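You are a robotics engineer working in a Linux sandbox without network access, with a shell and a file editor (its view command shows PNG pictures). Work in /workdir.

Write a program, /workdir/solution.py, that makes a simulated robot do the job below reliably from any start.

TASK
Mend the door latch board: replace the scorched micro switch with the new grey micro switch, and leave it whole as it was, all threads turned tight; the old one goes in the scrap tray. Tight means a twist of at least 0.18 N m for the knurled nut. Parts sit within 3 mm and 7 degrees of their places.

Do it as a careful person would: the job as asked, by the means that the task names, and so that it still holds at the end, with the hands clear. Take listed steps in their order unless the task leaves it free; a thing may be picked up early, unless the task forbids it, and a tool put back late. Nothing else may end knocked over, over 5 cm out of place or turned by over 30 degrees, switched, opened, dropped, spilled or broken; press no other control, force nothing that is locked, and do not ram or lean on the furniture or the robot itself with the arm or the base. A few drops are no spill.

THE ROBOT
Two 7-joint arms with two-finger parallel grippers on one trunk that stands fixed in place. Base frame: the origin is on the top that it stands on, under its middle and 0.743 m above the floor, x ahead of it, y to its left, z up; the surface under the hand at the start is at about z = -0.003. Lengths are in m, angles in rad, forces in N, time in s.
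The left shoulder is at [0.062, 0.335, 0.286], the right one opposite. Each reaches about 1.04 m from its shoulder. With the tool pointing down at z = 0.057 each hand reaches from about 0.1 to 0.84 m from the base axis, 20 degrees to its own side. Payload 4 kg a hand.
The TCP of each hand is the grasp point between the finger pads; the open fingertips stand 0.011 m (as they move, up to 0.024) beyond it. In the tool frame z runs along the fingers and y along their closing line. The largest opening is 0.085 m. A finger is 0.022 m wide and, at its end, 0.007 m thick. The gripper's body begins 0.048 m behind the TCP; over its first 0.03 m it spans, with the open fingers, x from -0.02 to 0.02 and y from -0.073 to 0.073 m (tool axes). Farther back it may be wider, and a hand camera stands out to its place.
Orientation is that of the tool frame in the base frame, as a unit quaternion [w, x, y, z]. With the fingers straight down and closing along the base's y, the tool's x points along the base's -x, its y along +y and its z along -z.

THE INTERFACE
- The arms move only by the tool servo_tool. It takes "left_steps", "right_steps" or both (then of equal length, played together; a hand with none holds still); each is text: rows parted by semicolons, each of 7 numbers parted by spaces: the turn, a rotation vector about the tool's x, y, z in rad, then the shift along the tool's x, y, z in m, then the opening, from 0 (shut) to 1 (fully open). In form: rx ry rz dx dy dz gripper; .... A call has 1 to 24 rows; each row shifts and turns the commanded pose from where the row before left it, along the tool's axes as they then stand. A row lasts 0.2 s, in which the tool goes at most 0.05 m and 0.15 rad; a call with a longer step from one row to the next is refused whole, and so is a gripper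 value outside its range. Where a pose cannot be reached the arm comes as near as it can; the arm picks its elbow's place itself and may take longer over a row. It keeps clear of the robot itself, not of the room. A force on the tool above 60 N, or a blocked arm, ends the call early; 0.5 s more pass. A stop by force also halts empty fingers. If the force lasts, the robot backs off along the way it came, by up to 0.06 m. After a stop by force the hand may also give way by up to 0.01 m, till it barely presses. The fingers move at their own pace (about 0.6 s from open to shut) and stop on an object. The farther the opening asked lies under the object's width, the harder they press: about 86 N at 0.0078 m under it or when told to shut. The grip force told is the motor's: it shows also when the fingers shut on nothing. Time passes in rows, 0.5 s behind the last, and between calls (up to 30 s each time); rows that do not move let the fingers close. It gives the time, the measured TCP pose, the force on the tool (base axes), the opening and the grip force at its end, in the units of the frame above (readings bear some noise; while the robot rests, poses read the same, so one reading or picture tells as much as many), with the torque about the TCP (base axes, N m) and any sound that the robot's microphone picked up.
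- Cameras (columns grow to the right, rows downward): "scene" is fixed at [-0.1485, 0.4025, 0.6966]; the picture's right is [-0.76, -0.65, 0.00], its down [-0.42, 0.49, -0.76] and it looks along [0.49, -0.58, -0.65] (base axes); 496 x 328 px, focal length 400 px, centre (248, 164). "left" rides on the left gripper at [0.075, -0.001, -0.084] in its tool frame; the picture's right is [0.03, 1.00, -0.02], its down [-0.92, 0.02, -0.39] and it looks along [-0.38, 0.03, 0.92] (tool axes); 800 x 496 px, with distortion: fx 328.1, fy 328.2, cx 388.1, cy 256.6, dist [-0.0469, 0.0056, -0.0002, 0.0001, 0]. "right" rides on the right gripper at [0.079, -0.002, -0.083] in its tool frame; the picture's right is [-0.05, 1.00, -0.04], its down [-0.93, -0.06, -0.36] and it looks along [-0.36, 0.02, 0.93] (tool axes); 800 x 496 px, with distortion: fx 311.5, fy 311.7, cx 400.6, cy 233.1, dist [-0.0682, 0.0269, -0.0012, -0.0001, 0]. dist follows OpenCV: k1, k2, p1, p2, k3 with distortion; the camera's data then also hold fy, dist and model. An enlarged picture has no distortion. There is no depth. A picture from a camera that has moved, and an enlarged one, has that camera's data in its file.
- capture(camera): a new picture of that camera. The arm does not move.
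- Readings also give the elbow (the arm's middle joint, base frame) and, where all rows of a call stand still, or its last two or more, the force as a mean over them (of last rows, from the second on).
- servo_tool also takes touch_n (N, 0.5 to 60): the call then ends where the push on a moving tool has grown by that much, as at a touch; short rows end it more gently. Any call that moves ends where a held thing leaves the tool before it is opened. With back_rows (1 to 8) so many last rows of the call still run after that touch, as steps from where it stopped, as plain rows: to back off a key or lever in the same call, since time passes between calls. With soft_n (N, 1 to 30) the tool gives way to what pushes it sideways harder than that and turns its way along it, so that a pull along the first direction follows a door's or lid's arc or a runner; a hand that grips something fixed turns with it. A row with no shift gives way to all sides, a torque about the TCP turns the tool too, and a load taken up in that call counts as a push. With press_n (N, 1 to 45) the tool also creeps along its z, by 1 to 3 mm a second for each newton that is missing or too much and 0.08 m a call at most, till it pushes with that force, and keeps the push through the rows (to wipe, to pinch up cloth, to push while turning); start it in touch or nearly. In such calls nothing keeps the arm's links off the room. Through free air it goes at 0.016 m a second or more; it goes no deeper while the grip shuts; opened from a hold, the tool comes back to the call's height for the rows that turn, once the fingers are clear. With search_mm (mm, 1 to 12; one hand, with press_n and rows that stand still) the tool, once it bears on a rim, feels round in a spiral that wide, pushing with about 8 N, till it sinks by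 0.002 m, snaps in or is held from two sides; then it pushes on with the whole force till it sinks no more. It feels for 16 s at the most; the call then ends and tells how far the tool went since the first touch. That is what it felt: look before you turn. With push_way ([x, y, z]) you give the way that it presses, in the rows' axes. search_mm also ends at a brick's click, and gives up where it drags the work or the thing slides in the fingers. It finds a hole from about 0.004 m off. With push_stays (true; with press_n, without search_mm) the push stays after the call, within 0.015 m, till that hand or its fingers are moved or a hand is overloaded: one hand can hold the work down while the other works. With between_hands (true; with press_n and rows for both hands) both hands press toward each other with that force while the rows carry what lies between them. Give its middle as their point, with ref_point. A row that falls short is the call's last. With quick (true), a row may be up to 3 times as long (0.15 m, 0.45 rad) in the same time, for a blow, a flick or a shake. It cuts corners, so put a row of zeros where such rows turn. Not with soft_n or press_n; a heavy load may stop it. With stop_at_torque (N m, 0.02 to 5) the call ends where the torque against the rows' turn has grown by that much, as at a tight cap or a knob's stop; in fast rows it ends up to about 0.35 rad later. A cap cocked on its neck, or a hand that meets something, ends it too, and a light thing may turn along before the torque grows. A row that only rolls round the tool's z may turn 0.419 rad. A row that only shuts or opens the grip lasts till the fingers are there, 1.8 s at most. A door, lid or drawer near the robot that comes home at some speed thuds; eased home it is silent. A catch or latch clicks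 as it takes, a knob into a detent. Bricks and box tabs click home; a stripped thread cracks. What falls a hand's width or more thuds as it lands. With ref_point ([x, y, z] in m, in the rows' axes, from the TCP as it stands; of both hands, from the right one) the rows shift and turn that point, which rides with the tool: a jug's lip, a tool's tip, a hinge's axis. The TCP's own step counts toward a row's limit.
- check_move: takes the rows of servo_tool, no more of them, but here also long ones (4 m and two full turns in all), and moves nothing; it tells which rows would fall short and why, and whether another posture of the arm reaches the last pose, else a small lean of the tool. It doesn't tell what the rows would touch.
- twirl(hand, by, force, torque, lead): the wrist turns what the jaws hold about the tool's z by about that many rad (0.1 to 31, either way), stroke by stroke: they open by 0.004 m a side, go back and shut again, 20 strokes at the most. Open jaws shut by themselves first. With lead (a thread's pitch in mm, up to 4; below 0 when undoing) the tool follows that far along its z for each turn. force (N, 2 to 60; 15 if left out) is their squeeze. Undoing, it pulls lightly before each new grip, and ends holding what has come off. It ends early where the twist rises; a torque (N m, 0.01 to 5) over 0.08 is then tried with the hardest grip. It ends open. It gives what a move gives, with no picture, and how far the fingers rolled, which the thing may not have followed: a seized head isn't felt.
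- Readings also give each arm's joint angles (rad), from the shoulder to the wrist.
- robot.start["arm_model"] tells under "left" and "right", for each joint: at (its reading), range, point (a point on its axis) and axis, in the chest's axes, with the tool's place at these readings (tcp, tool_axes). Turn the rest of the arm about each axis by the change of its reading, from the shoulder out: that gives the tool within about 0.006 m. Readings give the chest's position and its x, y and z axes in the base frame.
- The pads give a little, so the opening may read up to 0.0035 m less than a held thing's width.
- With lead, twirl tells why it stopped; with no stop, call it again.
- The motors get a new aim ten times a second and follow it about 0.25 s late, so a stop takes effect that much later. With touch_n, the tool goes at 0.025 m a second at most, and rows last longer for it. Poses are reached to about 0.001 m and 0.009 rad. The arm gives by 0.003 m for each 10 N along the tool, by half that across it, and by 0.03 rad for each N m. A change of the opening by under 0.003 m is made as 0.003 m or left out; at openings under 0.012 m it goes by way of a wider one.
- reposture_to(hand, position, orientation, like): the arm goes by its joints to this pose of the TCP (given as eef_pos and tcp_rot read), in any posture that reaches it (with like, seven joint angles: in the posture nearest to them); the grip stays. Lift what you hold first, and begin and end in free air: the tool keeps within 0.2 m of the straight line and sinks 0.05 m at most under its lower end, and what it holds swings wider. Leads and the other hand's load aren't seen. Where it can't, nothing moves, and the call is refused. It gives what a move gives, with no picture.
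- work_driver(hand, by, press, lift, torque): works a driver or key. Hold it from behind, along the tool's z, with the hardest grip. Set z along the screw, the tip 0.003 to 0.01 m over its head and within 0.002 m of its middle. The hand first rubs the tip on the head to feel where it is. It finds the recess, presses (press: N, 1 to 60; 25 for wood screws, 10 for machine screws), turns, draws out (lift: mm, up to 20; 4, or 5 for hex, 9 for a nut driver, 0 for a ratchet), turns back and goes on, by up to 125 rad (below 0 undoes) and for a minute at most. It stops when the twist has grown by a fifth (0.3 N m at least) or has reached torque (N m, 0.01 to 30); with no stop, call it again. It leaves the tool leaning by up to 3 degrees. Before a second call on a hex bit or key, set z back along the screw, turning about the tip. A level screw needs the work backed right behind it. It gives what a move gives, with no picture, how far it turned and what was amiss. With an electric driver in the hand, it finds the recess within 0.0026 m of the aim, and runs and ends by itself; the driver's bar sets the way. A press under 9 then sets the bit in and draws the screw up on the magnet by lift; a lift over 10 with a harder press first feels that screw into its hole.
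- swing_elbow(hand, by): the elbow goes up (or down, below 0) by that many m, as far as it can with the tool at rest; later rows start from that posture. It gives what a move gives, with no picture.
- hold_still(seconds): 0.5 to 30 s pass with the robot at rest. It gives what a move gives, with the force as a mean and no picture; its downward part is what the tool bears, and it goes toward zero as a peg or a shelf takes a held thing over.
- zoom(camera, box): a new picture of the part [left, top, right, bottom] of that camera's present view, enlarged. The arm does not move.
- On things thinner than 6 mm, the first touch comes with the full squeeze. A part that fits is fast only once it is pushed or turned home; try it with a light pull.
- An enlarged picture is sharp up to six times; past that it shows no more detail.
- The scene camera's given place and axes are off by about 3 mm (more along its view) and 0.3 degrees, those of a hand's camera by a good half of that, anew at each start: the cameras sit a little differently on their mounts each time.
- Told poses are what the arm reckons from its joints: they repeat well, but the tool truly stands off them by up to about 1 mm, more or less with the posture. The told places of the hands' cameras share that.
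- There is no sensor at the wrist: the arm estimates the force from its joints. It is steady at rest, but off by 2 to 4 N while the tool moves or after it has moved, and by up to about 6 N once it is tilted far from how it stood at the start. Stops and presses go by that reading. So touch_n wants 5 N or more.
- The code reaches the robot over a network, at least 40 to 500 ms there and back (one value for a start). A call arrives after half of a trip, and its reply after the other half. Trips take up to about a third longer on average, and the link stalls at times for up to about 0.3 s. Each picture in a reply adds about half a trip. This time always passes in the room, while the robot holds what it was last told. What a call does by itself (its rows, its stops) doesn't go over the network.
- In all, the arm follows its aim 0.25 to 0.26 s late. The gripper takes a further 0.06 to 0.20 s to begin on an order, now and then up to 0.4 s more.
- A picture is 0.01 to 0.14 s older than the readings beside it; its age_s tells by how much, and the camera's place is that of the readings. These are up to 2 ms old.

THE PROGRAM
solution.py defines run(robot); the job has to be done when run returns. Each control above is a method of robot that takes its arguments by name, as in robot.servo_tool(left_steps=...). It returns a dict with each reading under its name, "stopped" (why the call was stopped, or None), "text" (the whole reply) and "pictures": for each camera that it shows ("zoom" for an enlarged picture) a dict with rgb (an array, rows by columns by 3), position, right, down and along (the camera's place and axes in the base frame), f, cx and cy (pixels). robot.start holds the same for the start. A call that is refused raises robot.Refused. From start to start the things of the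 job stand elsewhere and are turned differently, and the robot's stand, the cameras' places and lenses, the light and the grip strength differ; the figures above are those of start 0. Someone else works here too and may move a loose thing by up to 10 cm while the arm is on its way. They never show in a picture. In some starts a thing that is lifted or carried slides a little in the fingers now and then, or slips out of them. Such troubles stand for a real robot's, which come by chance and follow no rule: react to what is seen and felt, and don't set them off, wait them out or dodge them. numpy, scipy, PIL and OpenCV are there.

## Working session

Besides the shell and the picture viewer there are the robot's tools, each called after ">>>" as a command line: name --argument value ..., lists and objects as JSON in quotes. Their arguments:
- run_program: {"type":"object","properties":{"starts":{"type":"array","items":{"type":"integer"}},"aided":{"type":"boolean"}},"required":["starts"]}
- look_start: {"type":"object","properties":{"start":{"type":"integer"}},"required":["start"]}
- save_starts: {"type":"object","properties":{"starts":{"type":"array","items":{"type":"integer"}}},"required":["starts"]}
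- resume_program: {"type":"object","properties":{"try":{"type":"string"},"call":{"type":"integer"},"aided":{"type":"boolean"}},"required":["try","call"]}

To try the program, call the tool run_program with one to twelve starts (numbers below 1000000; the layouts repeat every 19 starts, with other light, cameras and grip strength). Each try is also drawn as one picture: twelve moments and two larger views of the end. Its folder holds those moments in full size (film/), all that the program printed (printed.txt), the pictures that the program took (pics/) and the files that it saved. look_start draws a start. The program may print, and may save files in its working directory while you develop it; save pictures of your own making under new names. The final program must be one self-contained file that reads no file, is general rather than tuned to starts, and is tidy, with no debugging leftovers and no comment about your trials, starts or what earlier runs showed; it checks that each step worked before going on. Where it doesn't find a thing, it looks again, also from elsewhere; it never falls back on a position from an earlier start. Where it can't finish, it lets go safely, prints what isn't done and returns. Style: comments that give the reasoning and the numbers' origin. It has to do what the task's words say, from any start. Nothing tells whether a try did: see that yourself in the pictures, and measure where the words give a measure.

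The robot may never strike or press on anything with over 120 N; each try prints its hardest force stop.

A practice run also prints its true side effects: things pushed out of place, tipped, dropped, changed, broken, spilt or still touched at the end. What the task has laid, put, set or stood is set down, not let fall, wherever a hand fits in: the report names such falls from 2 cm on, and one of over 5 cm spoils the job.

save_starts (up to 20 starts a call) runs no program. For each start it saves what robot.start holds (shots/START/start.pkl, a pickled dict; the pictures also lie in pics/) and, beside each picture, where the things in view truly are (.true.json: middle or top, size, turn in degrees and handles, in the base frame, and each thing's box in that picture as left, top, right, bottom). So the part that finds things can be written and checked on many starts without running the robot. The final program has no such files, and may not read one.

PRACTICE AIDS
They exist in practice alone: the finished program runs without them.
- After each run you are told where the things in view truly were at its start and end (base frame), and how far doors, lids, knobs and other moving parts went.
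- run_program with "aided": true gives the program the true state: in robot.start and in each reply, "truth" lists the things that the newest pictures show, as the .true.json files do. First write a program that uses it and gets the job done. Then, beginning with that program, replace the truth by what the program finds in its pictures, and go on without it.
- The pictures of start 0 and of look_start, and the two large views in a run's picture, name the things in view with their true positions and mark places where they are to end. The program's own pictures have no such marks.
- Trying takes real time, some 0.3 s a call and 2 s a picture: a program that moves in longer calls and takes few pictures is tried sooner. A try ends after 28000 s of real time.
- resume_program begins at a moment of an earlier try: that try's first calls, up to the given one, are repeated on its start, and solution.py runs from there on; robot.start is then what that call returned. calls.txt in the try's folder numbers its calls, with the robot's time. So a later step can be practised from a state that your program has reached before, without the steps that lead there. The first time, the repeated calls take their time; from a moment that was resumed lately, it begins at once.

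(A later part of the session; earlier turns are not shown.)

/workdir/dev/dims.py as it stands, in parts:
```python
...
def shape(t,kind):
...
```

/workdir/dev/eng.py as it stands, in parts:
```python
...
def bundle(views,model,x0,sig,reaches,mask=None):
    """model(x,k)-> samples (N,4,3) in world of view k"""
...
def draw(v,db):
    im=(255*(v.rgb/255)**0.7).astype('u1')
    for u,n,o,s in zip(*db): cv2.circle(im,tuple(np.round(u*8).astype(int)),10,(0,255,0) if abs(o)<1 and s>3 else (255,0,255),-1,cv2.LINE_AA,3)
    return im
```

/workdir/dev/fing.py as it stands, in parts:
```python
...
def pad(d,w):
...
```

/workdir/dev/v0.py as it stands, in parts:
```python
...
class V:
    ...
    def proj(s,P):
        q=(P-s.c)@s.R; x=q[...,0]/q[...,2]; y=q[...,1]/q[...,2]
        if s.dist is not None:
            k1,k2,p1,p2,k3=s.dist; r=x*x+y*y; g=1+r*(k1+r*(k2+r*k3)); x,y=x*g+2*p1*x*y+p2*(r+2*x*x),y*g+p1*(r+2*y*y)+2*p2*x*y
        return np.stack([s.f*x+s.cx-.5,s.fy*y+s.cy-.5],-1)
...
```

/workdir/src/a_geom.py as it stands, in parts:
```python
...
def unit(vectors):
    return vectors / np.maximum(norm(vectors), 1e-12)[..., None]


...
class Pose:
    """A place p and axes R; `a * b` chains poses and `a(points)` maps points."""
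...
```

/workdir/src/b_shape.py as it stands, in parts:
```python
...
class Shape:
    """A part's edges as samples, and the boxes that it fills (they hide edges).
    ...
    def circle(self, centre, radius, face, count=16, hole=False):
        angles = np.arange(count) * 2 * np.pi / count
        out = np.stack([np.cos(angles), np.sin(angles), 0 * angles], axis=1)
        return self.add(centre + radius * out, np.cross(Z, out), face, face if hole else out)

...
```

View /workdir/dev/m.png

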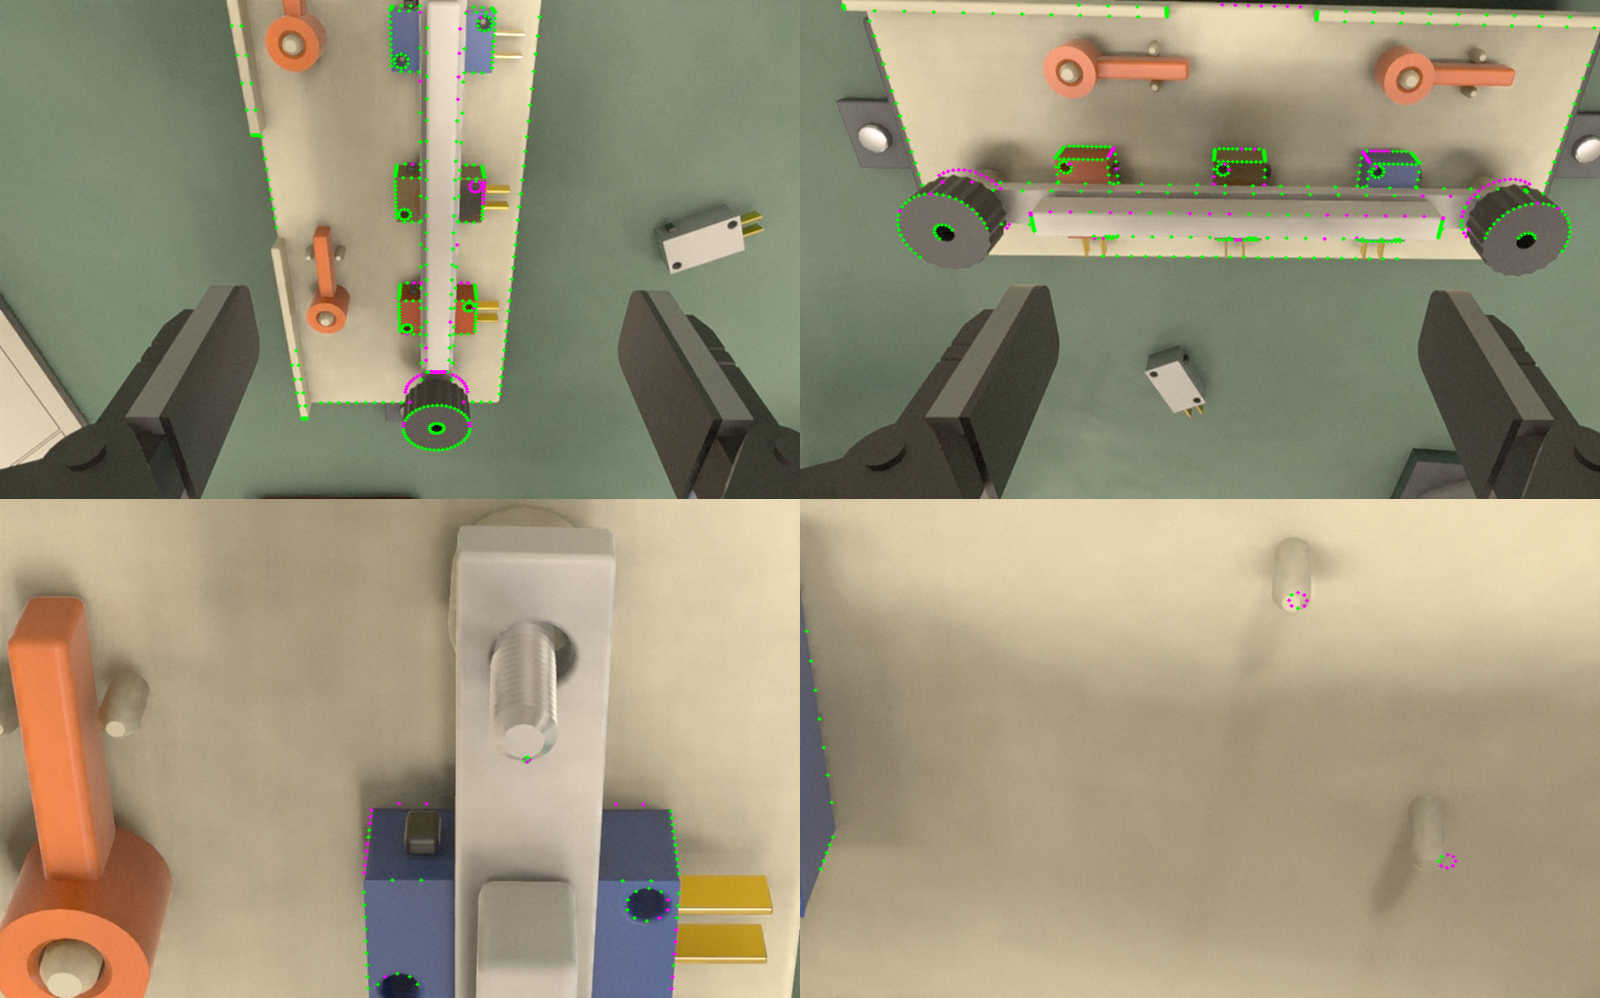

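```bash
cd /workdir/dev
cat > t1.py <<'E'
from fing import *
def world(S,T): return np.stack([T(S[:,0]),S[:,1]@T.R.T,S[:,2]@T.R.T,S[:,3]@T.R.T],1)
ims=[]
for f in ('p06_nutup','p17_oldup','p16_old','p04_nut','p05_nut'):
    v=V(f'../runs/008_start3/{f}.pkl'); v.c=v.c-v.tR@np.array([2.8,-2.2,-2.55])*MM
    base=pad([6.49,37.4,4.96,-0.25],v.d['w']*1e3)
    def model(x,k):
        S=base.copy(); S[:,0,1]+=np.sign(S[:,0,1])*x[0]+x[2]; S[:,0,2]+=x[1]; return world(S,Pose(v.tp,v.tR))
    x,sd,db=bundle([v],model,[0,0.013,0],[.001,.001,.0005],[12,8,5,3,2]); print(f,v.d['w'],x*1e3,np.mean(abs(db[0][2])<1))
    if 'nut' in f:
        t=[t for t in v.d['truth'] if 'nut' in t['name']][-1]
        def m2(x,k):
            sh=Shape(1.056).circle(np.zeros(3),12,Z,97).circle(np.zeros(3),x[4],Z,24,True).circle(np.array([0,0,-x[3]]),12,-Z,97)
            return world(sh.samples,Pose(x[:3]))
        x,sd,db=bundle([v],m2,[*t['centre'][:2],t['foot_top_z'][1]-.0005,13,2.6],[.001,.001,.001,1,.2],[14,10,8,5,4,3]); print(x*[1e3,1e3,1e3,1,1],sd*1e3,t['centre'],t['foot_top_z']); ims.append(draw(v,db[0])[:400,150:650])
ims=np.hstack(ims)
# pole
o=[]
for s in (7,9,17):
    d=pickle.load(open(f'../shots/{s}/start.pkl','rb')); pickle.dump(dict(pic=d['pictures']['scene']),open('tmp.pkl','wb')); v=V('tmp.pkl'); im=v.rgb.copy()
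    for z in np.arange(0,1.0,0.1): cv2.circle(im,tuple(np.round(v.proj(np.array([0,0,z]))).astype(int)),2,(255,255,0),-1)
    o.append(im)
o=np.hstack(o); cv2.imwrite('m.png',np.vstack([ims[:,:o.shape[1]],o])[...,::-1])
def ray(s,u):
    p=pickle.load(open(f'../shots/{s}/start.pkl','rb'))['pictures']['scene']; return p['position'],unit(p['along']+p['right']*(u[0]-p['cx'])/p['f']+p['down']*(u[1]-p['cy'])/p['f'])
def tri(L):
    A=0;b=0
    for s,u in L:
        c,d=ray(s,u); M=np.eye(3)-np.outer(d,d); A=A+M; b=b+M@c
    return np.linalg.solve(A,b)
print('pole foot',tri([(0,(338,270)),(7,(214,264)),(17,(112,275)),(9,(306,257))]),'head',tri([(7,(143,65)),(9,(400,80))]))
E
python3 t1.py
```

```text
p06_nutup 0.026 [-0.6299 13.5084  0.6011] 0.7109375
[ 274.3574 -252.6868   78.7147   11.9253    2.7968] [  0.042    0.2018   0.2588 154.9882  26.9837] [0.275, -0.253, 0.071] [0.063, 0.08]
p17_oldup 0.0168 [-0.3268 14.1684  0.1788] 0.640625
p16_old 0.0336 [ 0.2454 13.2293  0.1347] 0.7083333333333334
p04_nut 0.036 [ 0.1027 13.5485  0.0859] 0.6764705882352942
[ 274.022  -252.5019   44.6358   13.5874    2.7553] [  0.1615   0.0755   0.2211 165.3745  21.2401] [0.274, -0.253, 0.036] [0.028, 0.045]
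p05_nut 0.0352 [ 0.0636 12.2127 -0.0133] 0.7128712871287128
[ 273.9895 -252.5252   46.7786   11.9994    2.7518] [  0.157    0.0706   0.2144 131.3458  23.0057] [0.274, -0.253, 0.038] [0.03, 0.047]
pole foot [-0.0047 -0.0107  0.1023] head [-0.1297 -0.0111  0.8457]
```

View /workdir/dev/m.png

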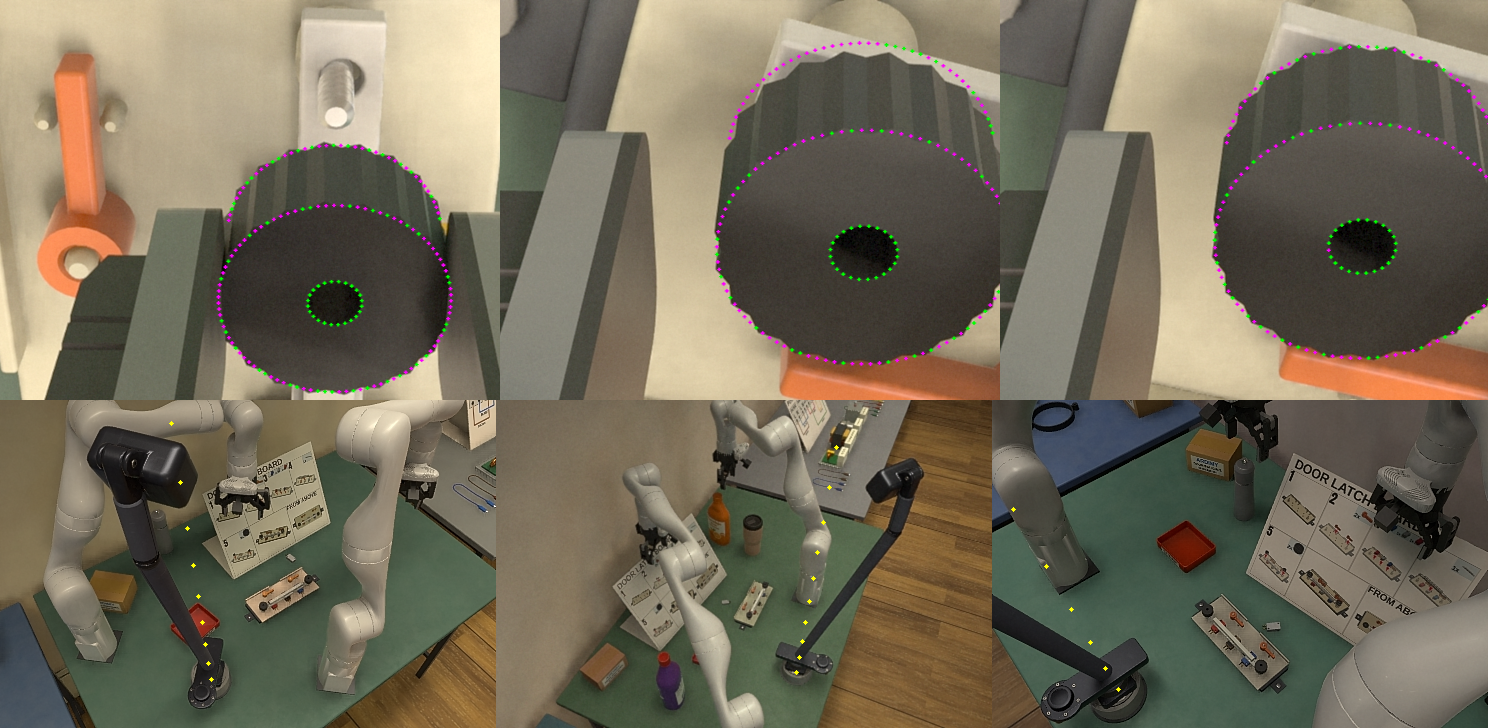

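```bash
cd /workdir && ls -la . src dev && cat src/a_geom.py && cat src/b_shape.py
```

```text
.:
total 40
drwxr-xr-x  8 agent agent 4096 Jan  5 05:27 .
drwxr-xr-x 22 root  root  4096 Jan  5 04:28 ..
drwxr-xr-x  2 agent agent 4096 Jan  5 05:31 dev
drwxr-xr-x  2 agent agent 4096 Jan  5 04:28 pics
drwxr-xr-x 14 agent agent 4096 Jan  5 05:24 runs
drwxr-xr-x 42 agent agent 4096 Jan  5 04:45 shots
-rw-r--r--  1 agent agent 4227 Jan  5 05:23 solution.py
drwxr-xr-x  2 agent agent 4096 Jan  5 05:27 src
drwxr-xr-x  3 agent agent 4096 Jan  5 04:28 start0

dev:
total 12200
drwxr-xr-x 2 agent agent    4096 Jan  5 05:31 .
drwxr-xr-x 8 agent agent    4096 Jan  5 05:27 ..
-rw-r--r-- 1 agent agent    1649 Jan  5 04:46 base0.py
-rw-r--r-- 1 agent agent    3010 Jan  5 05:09 base1.py
-rw-r--r-- 1 agent agent    3469 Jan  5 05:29 dims.py
-rw-r--r-- 1 agent agent    2281 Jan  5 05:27 eng.py
-rw-r--r-- 1 agent agent    2442 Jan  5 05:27 fing.py
-rw-r--r-- 1 agent agent    1188 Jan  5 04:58 kin.py
-rw-r--r-- 1 agent agent 2623651 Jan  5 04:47 leaf.png
-rw-r--r-- 1 agent agent 1595485 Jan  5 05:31 m.png
-rw-r--r-- 1 agent agent 2834328 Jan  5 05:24 m1.png
-rw-r--r-- 1 agent agent     525 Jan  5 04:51 mont.py
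-rw-r--r-- 1 agent agent     639 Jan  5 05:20 pm.py
-rw-r--r-- 1 agent agent 2897326 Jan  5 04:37 scenes0.png
-rw-r--r-- 1 agent agent 1985615 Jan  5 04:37 scenes1.png
-rw-r--r-- 1 agent agent     902 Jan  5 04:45 summ.py
-rw-r--r-- 1 agent agent    1952 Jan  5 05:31 t1.py
-rw-r--r-- 1 agent agent  488593 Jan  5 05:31 tmp.pkl
-rw-r--r-- 1 agent agent    1669 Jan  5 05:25 v0.py

src:
total 16
drwxr-xr-x 2 agent agent 4096 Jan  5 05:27 .
drwxr-xr-x 8 agent agent 4096 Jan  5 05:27 ..
-rw-r--r-- 1 agent agent 2118 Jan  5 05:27 a_geom.py
-rw-r--r-- 1 agent agent 2629 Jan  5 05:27 b_shape.py
import itertools

import cv2
import numpy as np
from scipy import ndimage
from scipy.spatial.transform import Rotation

MM = 0.001
X, Y, Z = np.eye(3)


class Trouble(Exception):
    """A step did not work; the text says which."""


# ---------------------------------------------------------------- geometry

def turn(vector):
    return Rotation.from_rotvec(vector).as_matrix()


def turn_of(matrix):
    return Rotation.from_matrix(matrix).as_rotvec()


def wrap(angle):
    return (angle + np.pi) % (2 * np.pi) - np.pi


def norm(vectors):
    return np.linalg.norm(vectors, axis=-1)


def unit(vectors):
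    return vectors / np.maximum(norm(vectors), 1e-12)[..., None]


def heading(vector):
    return float(np.arctan2(vector[1], vector[0]))


def pointing_down(yaw):
    """Tool axes with the fingers down and the camera's side (tool x) toward `yaw`."""
    return turn(yaw * Z) @ np.diag([1.0, -1.0, -1.0])


class Pose:
    """A place p and axes R; `a * b` chains poses and `a(points)` maps points."""

    def __init__(self, p=(0, 0, 0), R=np.eye(3)):
        self.p, self.R = np.array(p, float), np.array(R, float)

    def __call__(self, points):
        return np.asarray(points) @ self.R.T + self.p

    def __mul__(self, other):
        return Pose(self(other.p), self.R @ other.R)

    def inverse(self):
        return Pose(-self.R.T @ self.p, self.R.T)

    def moved(self, shift):
        return Pose(self.p + shift, self.R)

    def turned(self, vector, about=None):
        """Turned by a rotation vector (base axes) about a point, its own place if none."""
        about = self.p if about is None else about
        return Pose(about + turn(vector) @ (self.p - about), turn(vector) @ self.R)

    def toward(self, other, share):
        return Pose(self.p + share * (other.p - self.p),
                    self.R @ turn(share * turn_of(self.R.T @ other.R)))

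    def apart(self, other):
        """Distance and angle to another pose."""
        return float(norm(other.p - self.p)), float(norm(turn_of(self.R.T @ other.R)))

    @property
    def yaw(self):
        return heading(self.R[:, 0])


# ------------------------------------------------------- outlines of parts

class Shape:
    """A part's edges as samples, and the boxes that it fills (they hide edges).

    A sample holds a point, the edge's direction and the normals of the two faces that meet
    there; the edge can be seen when one of them faces the camera. Sizes are given in mm.
    """

    def __init__(self, scale=1.0):
        self.unit = scale * MM
        self.samples = np.zeros((0, 4, 3))
        self.boxes = []

    def add(self, points, along, first, second):
        rows = np.broadcast_arrays(np.array(points, float) * self.unit, along, first, second)
        self.samples = np.concatenate([self.samples, np.stack(rows, axis=1)])
        return self

    def line(self, a, b, first, second, spacing):
        a, b = np.array(a, float), np.array(b, float)
        count = max(3, int(norm(b - a) / spacing))
        shares = np.linspace(0, 1, count + 2)[1:-1, None]      # corners are rounded: skip them
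        return self.add(a + shares * (b - a), unit(b - a), first, second)

    def circle(self, centre, radius, face, count=16, hole=False):
        angles = np.arange(count) * 2 * np.pi / count
        out = np.stack([np.cos(angles), np.sin(angles), 0 * angles], axis=1)
        return self.add(centre + radius * out, np.cross(Z, out), face, face if hole else out)

    def solid(self, low, high):
        self.boxes.append((np.array(low) * self.unit, np.array(high) * self.unit))
        return self

    def box(self, low, high, spacing, top_only=False):
        corners, axes = np.array([low, high], float), np.eye(3)
        for along, i, j in itertools.product(range(3), (0, 1), (0, 1)):
            u, v = (along + 1) % 3, (along + 2) % 3
            ends = corners.copy()
            ends[:, u], ends[:, v] = corners[i, u], corners[j, v]
            if not top_only or ends[0, 2] == high[2]:
                self.line(*ends, (2 * i - 1) * axes[u], (2 * j - 1) * axes[v], spacing)
        return self.solid(low, high)

    def hides(self, pose, points, eye, margin):
        """Which points lie behind this shape's boxes, grown by `margin`, as seen from `eye`."""
        eye, points = pose.inverse()(eye), pose.inverse()(points)
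        rays = points - eye
        rays[np.abs(rays) < 1e-9] = 1e-9
        hidden = np.zeros(points.shape[:-1], bool)
        for low, high in self.boxes:
            a, b = (low - margin - eye) / rays, (high + margin - eye) / rays
            enter, leave = np.minimum(a, b).max(-1), np.maximum(a, b).min(-1)
            hidden |= (enter < leave) & (enter < 1) & (leave > 0)
        return hidden
```

```bash
cd /workdir && cat dev/v0.py && cat dev/eng.py && cat dev/fing.py
```

```text
import numpy as np, cv2, pickle, glob
from scipy.spatial.transform import Rotation as Rot
np.set_printoptions(precision=4,suppress=True,linewidth=150)
class V:
    def __init__(s,f):
        d=pickle.load(open(f,'rb')); p=d['pic']; s.d=d; s.rgb=p['rgb']; s.c=np.array(p['position']); s.R=np.column_stack([p['right'],p['down'],p['along']])
        s.f=p['f'];s.fy=p.get('fy',p['f']);s.cx=p['cx'];s.cy=p['cy'];s.dist=p.get('dist'); s.tp,s.tR=d.get('pose',(None,None))
    def proj(s,P):
        q=(P-s.c)@s.R; x=q[...,0]/q[...,2]; y=q[...,1]/q[...,2]
        if s.dist is not None:
            k1,k2,p1,p2,k3=s.dist; r=x*x+y*y; g=1+r*(k1+r*(k2+r*k3)); x,y=x*g+2*p1*x*y+p2*(r+2*x*x),y*g+p1*(r+2*y*y)+2*p2*x*y
        return np.stack([s.f*x+s.cx-.5,s.fy*y+s.cy-.5],-1)
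    def sample(s,P):
        u=s.proj(P).astype('f4'); return cv2.remap(s.rgb,u[...,0],u[...,1],cv2.INTER_LINEAR)
def plane(v,o,a,b,ra,rb,k,grid=5):
    A,B=np.meshgrid(np.arange(ra[0],ra[1],1/k),np.arange(rb[0],rb[1],1/k))
    im=v.sample(o+A[...,None]*a*1e-3+B[...,None]*b*1e-3).copy()
    ov=im.copy()
    for x in range(int(np.ceil(ra[0]/grid))*grid,ra[1],grid):
        cv2.line(ov,(int((x-ra[0])*k),0),(int((x-ra[0])*k),9999),(0,255,255),1)
    for y in range(int(np.ceil(rb[0]/grid))*grid,rb[1],grid):
        cv2.line(ov,(0,int((y-rb[0])*k)),(9999,int((y-rb[0])*k)),(0,255,255),1)
    im=cv2.addWeighted(im,.8,ov,.2,0)
    for x in range(int(np.ceil(ra[0]/grid/2))*grid*2,ra[1],grid*2): cv2.putText(im,str(x),(int((x-ra[0])*k),10),0,0.35,(255,255,0))
    for y in range(int(np.ceil(rb[0]/grid/2))*grid*2,rb[1],grid*2): cv2.putText(im,str(y),(0,int((y-rb[0])*k)),0,0.35,(255,255,0))
    return im
exec(open('/workdir/src/a_geom.py').read()); exec(open('/workdir/src/b_shape.py').read())
from v0 import *
def edges(v,u,n,reach):
    if not hasattr(v,'sm'): v.sm=cv2.GaussianBlur(v.rgb.astype('f4'),(0,0),0.9)
    t=np.stack([-n[:,1],n[:,0]],1); d=np.arange(-reach-1.5,reach+1.6,0.5)
    g=u[:,None,None]+d[None,:,None,None]*n[:,None,None]+np.arange(-2,3)[None,None,:,None]*t[:,None,None]
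    g=g.astype('f4').reshape(len(u),-1,2)
    pr=cv2.remap(v.sm,g[...,0],g[...,1],cv2.INTER_LINEAR,borderMode=cv2.BORDER_REPLICATE).reshape(len(u),len(d),5,3).mean(2)
    s=norm(pr[:,2:]-pr[:,:-2]); d=d[1:-1]
    pk=(s[:,1:-1]>=s[:,2:])&(s[:,1:-1]>s[:,:-2]); sc=np.where(pk,np.minimum(s[:,1:-1],12)*np.exp(-(d[1:-1]/reach)**2),0)
    k=sc.argmax(1)+1; i=np.arange(len(u)); a,b,c=s[i,k-1],s[i,k],s[i,k+1]
    return d[k]+0.25*(a-c)/np.minimum(a-2*b+c,-1e-6)*(sc.max(1)>0),np.where(sc.max(1)>0,b,0)
def bundle(views,model,x0,sig,reaches,mask=None):
    """model(x,k)-> samples (N,4,3) in world of view k"""
    x=np.array(x0,float); sig=np.array(sig,float)
    for reach in reaches:
        Js=[];rs=[];ws=[];dbg=[]
        for k,v in enumerate(views):
            S=model(x,k); e=unit(v.c-S[:,0]); u=v.proj(S[:,0]); t=unit(v.proj(S[:,0]+1e-4*S[:,1])-u); n=np.stack([t[:,1],-t[:,0]],1)
            ok=(np.maximum((S[:,2]*e).sum(1),(S[:,3]*e).sum(1))>0)&(u>4).all(1)&(u<np.array(v.rgb.shape[1::-1])-5).all(1)
            if mask: ok&=mask(x,k,S)
            off,st=edges(v,u[ok],n[ok],reach)
            J=np.stack([((v.proj(model(x+1e-3*sig*(np.arange(len(x))==j),k)[:,0])-u)*n).sum(1)[ok]/1e-3 for j in range(len(x))],1)
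            Js.append(J);rs.append(off);ws.append(np.clip((st-2)/6,0,1));dbg.append((u[ok],n[ok],off,st))
        J=np.vstack(Js);r=np.concatenate(rs);w0=np.concatenate(ws);dx=np.zeros(len(x))
        for it in range(12):
            c=max(0.5,reach*0.7**it); w=w0/(1+((r-J@dx)/c)**2)**2
            H=J.T@(J*w[:,None])+np.eye(len(x)); dx=np.linalg.solve(H,J.T@(w*r)-(x-x0)/sig)
        x=x+dx*sig
    return x,np.sqrt(np.diag(np.linalg.inv(H)))*sig,dbg
def draw(v,db):
    im=(255*(v.rgb/255)**0.7).astype('u1')
    for u,n,o,s in zip(*db): cv2.circle(im,tuple(np.round(u*8).astype(int)),10,(0,255,0) if abs(o)<1 and s>3 else (255,0,255),-1,cv2.LINE_AA,3)
    return im
from eng import *
def pad(d,w):
    t,L,r,ht=d
    sh=Shape()
    for sg in(-1,1):
        yi,yo=sg*w/2,sg*(w/2+t); top=11-L
        sh.line((-11,yi,top),(-11,yi,11-r),-Z,X,1.5)
        sh.line((11,yo,top),(11,yo,11-r),-Z,X,1.5)
        sh.line((-11+r,yi,11),(11-r,yi,11),-Z,X,1)
        a=np.linspace(0.2,1.4,5)
        sh.add(np.stack([-11+r-r*np.cos(a),yi+0*a,11-r+r*np.sin(a)],1),np.stack([np.sin(a),0*a,np.cos(a)],1),-Z,X)
        a=0.645
        sh.line((11-r+r*np.cos(a),yi,11-r+r*np.sin(a)+ht),(11-r+r*np.cos(a),yo,11-r+r*np.sin(a)+ht),-Z,X,0.7)
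        sh.line((11,yi,top),(11,yo,top),-Z,X,1)
        sh.line((-11,yi,top),(-11,yi+sg*4,top),-Z,X,0.7)
    return sh.samples
if __name__=='__main__':
    fs=sorted(glob.glob('../runs/009*/p*fing[LR].pkl'))+['../runs/008_start3/p12_barpark.pkl','../runs/005_start3/p05_board.pkl','../runs/005_start3/p03_board.pkl']
    vs=[V(f) for f in fs]
    d0=np.array([7.3,37.5,5,0]); N0=len(pad(d0,85.1))
    base=pad(d0,85.1); dd=[(pad(d0+1e-4*np.eye(4)[j],85.1)-base)/1e-4 for j in range(4)] if all(len(pad(d0+1e-4*np.eye(4)[j],85.1))==N0 for j in range(4)) else None
    if dd is None:
        d0=np.array([7.3,37.5,4.9,0]); base=pad(d0,85.1); dd=[(pad(d0+1e-4*np.eye(4)[j],85.1)-base)/1e-4 for j in range(4)]
    def world(S,T): return np.stack([T(S[:,0]),S[:,1]@T.R.T,S[:,2]@T.R.T,S[:,3]@T.R.T],1)
    xs=[]
    for v in vs:
        T=Pose(v.tp,v.tR); S=world(base,T); u=v.proj(S[:,0]); t=unit(v.proj(S[:,0]+1e-4*S[:,1])-u); n=np.stack([t[:,1],-t[:,0]],1)
        g=cv2.GaussianBlur(v.rgb.astype('f4'),(0,0),2); gy,gx=np.gradient(g,axis=(0,1))
        C=np.array(list(itertools.product(np.arange(-6,6.1,0.75),repeat=3)))*MM
        U=np.clip(np.round(v.proj(S[None,:,0]+(C@T.R.T)[:,None])).astype(int),0,[799,498])
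        sc=np.minimum(norm(gx[U[...,1],U[...,0]]*n[:,:1]+gy[U[...,1],U[...,0]]*n[:,1:]),8).mean(1)
        xs+=[*C[sc.argmax()],0,0,0]
    def model(x,k):
        c=x[4+6*k:10+6*k]
        return world(base+sum(a*b for a,b in zip(dd,x[:4]-d0)),Pose(vs[k].tp,vs[k].tR)*Pose(c[:3],turn(c[3:])))
    x,sd,db=bundle(vs,model,[*d0,*xs],[1,1,1,1]+[.003,.003,.003,.004,.004,.004]*len(vs),[6,4,3,2,2])
    print(x[:4],sd[:4]); print(np.c_[x[4:].reshape(-1,6)*1e3,sd[4:].reshape(-1,6)*1e3].round(2)); print([round(np.mean((abs(d[2])<1)&(d[3]>3)),2) for d in db])
    cv2.imwrite('m.png',np.vstack([np.hstack([draw(vs[k],db[k])[40:330] for k in kk]) for kk in((0,1),(2,3))])[...,::-1])
```

```bash
cd /workdir && cat dev/base1.py && cat dev/kin.py && cat dev/pm.py && cat dev/summ.py && nproc && free -g
```

```text
import numpy as np, cv2, pickle
from scipy.spatial.transform import Rotation as Rot
LOG=open('log.txt','w')
def log(*a): print(*a,file=LOG,flush=True)
def R_of(q): return Rot.from_quat([q[1],q[2],q[3],q[0]]).as_matrix()
def q_of(R):
    q=Rot.from_matrix(R).as_quat(); return [float(q[3]),float(q[0]),float(q[1]),float(q[2])]
def down(yaw):
    c,s=np.cos(yaw),np.sin(yaw)
    x=np.array([c,s,0]); z=np.array([0,0,-1.]); return np.column_stack([x,np.cross(z,x),z])
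def S(x): return str(x).replace(', ',',')
NP=[0]
class H:
    def __init__(s,robot,name):
        s.r=robot; s.n=name; s.last=robot.start; s.g=1.0; s.sync()
    def sync(s): s.p,s.R=s.pose()
    def pose(s): return np.array(s.last[s.n+'_eef_pos']),R_of(s.last[s.n+'_tcp_rot'])
    def rows(s,rows,**k):
        rows=np.round(np.array(rows,float),4)
        t='; '.join(' '.join('%.6f'%v for v in r) for r in rows)
        s.last=s.r.servo_tool(**{s.n+'_steps':t},**k)
        for r in rows:
            s.p=s.p+s.R@np.array(r[3:6]); s.R=s.R@Rot.from_rotvec(r[:3]).as_matrix()
        if s.last['stopped'] or 'press_n' in k or 'soft_n' in k: s.sync()
        return s.last
    def show(s,tag):
        l=s.last;n=s.n; p,R=s.pose()
        ex=[x for x in l['text'].split('\n') if not x.startswith(('left','right','chest','time'))]
        log(tag,'t',l['time_s'],S(l[n+'_eef_pos']),'yaw %.1f'%np.degrees(np.arctan2(R[1,0],R[0,0])),'F',S(l[n+'_wrist_force']),'Tz',l[n+'_torque'][2],'w',l[n+'_gripper_width'],l[n+'_grasp_force'],'q7',l[n+'_joint angles'][6],ex or '')
    def go(s,p=None,R=None,g=None,step=0.04,quiet=False,**k):
        p0,R0=s.p,s.R; p=np.array(p0 if p is None else p,float)
        if R is None: R=R0
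        if g is not None: s.g=g
        rv=Rot.from_matrix(R0.T@R).as_rotvec()
        n=int(max(1,np.ceil(np.linalg.norm(p-p0)/step),np.ceil(np.linalg.norm(rv)/0.14)))
        rows=[];Rc=R0
        for i in range(n):
            rows.append([*(rv/n),*(Rc.T@(p-p0)/n),s.g]); Rc=Rc@Rot.from_rotvec(rv/n).as_matrix()
        for i in range(0,n,24):
            if s.rows(rows[i:i+24],**k)['stopped']: break
        if np.linalg.norm(s.pose()[0]-s.p)>0.008 or Rot.from_matrix(s.pose()[1].T@s.R).magnitude()>0.05: s.show('SHORT'); raise SystemError('short')
        if not quiet or s.last['stopped']: s.show('go '+S(np.round(p,4).tolist()))
        return s.last
    def grip(s,g):
        s.g=g; s.rows([[0]*6+[g]]*2); s.show('grip %.2f'%g)
    def roll(s,a):
        n=int(np.ceil(abs(a)/0.4)); s.rows([[0,0,a/n,0,0,0,s.g]]*n)
    def pic(s,tag,box=None,*names):
        r=s.r.zoom(camera=s.n,box=box) if box else s.r.capture(camera=s.n)
        NP[0]+=1
        pickle.dump(dict(pic=list(r['pictures'].values())[0],pose=s.pose(),truth=r.get('truth'),w=s.last[s.n+'_gripper_width'],q=s.last[s.n+'_joint angles']),open('p%02d_%s.pkl'%(NP[0],tag),'wb'))
        for t in r.get('truth',[]):
            if any(n in t['name'] for n in names): log('  T',t['name'],S(t['centre']),t['yaw'],t['tilt'],S(t['foot_top_z']))
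        return r
import numpy as np,pickle
from scipy.spatial.transform import Rotation as Rot
def fk(m,q,chest):
    R=np.eye(3); t=np.array(chest,float); P=[];A=[]
    for a,p,ax,qq in zip(m['at'],m['point'],m['axis'],q):
        p=np.array(p);ax=np.array(ax)/np.linalg.norm(ax)
        P.append(R@p+t);A.append(R@ax)
        Q=Rot.from_rotvec(ax*(qq-a)).as_matrix()
        t=R@(p-Q@p)+t; R=R@Q
    return R@m['tcp']+t,R@np.array(m['tool_axes']).T,np.array(P),np.array(A)
if __name__=='__main__':
    np.set_printoptions(precision=4,suppress=True)
    d=pickle.load(open('/workdir/shots/3/start.pkl','rb'))
    for side in ('left','right'):
        m=d['arm_model'][side]
        for x in fk(m,np.zeros(7),d['chest position']): print(x)
    m=d['arm_model']['left']
    print(fk(m,[1.185,0.583,0.012,1.206,-0.003,1.356,1.965],d['chest position'])[:2],[0.2651,-0.1672,0.26])
    print(fk(m,[1.314,0.953,0.227,1.148,-0.229,1.047,-1.614],d['chest position'])[:2],[0.2745,-0.252,0.0644],Rot.from_quat([0.963,0.27,-0.005,0.009]).as_matrix())
    for s in range(19):
        d=pickle.load(open(f'/workdir/shots/{s}/start.pkl','rb')); print(s,d['left_joint angles'],d['right_joint angles'],d['left_tcp_rot'])
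import sys,pickle,numpy as np,os
from PIL import Image, ImageDraw
cols=int(sys.argv[1]); w=int(sys.argv[2]); fs=sys.argv[3:]
ims=[]
for f in fs:
    if f.endswith('.pkl'):
        d=pickle.load(open(f,'rb')); im=Image.fromarray(d['pic']['rgb'])
    else: im=Image.open(f).convert('RGB')
    im=im.resize((w,int(im.height*w/im.width)),Image.LANCZOS); ImageDraw.Draw(im).text((3,3),f.replace('runs/','').replace('/pics',''),fill=(255,255,0)); ims.append(im)
h=max(i.height for i in ims); rows=-(-len(ims)//cols)
M=Image.new('RGB',(cols*w,rows*h))
for k,im in enumerate(ims): M.paste(im,((k%cols)*w,(k//cols)*h))
M.save('/workdir/dev/m.png')
import json,os,sys,numpy as np
def things(s):
    seen={}
    for c in ['scene','left','right']:
        for t in json.load(open(f'/workdir/shots/{s}/pics/000_{c}.true.json'))['things']:
            k=(t['name'],tuple(t.get('centre',t.get('top'))))
            seen.setdefault(k,t)
    return list(seen.values())
if __name__=='__main__':
  for s in sorted(map(int,os.listdir('shots')),key=lambda s:(s%19,s)):
    T={t['name']:t for t in things(s)}
    f=lambda n:('%6.3f %6.3f %4d'%(*T[n]['centre'][:2],T[n]['yaw'])+(' t%d'%T[n]['tilt'] if T[n]['tilt'] else '') if n in T else '       -          ')
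    b=T.get('keeper bar'); sc=T.get('scorched micro switch')
    print('%2d %3d'%(s%19,s),'bar',f('keeper bar'),b['size'][0] if b else '','grey',f('grey micro switch'),'tray',f('scrap tray'),'leaf',f('latch leaflet'),'%.3f'%np.linalg.norm(np.subtract(b['centre'],sc['centre'])[:2]) if b and sc else '')
2
               total        used        free      shared  buff/cache   available
Mem:               3           0           3           0           0           3
Swap:              0           0           0
```

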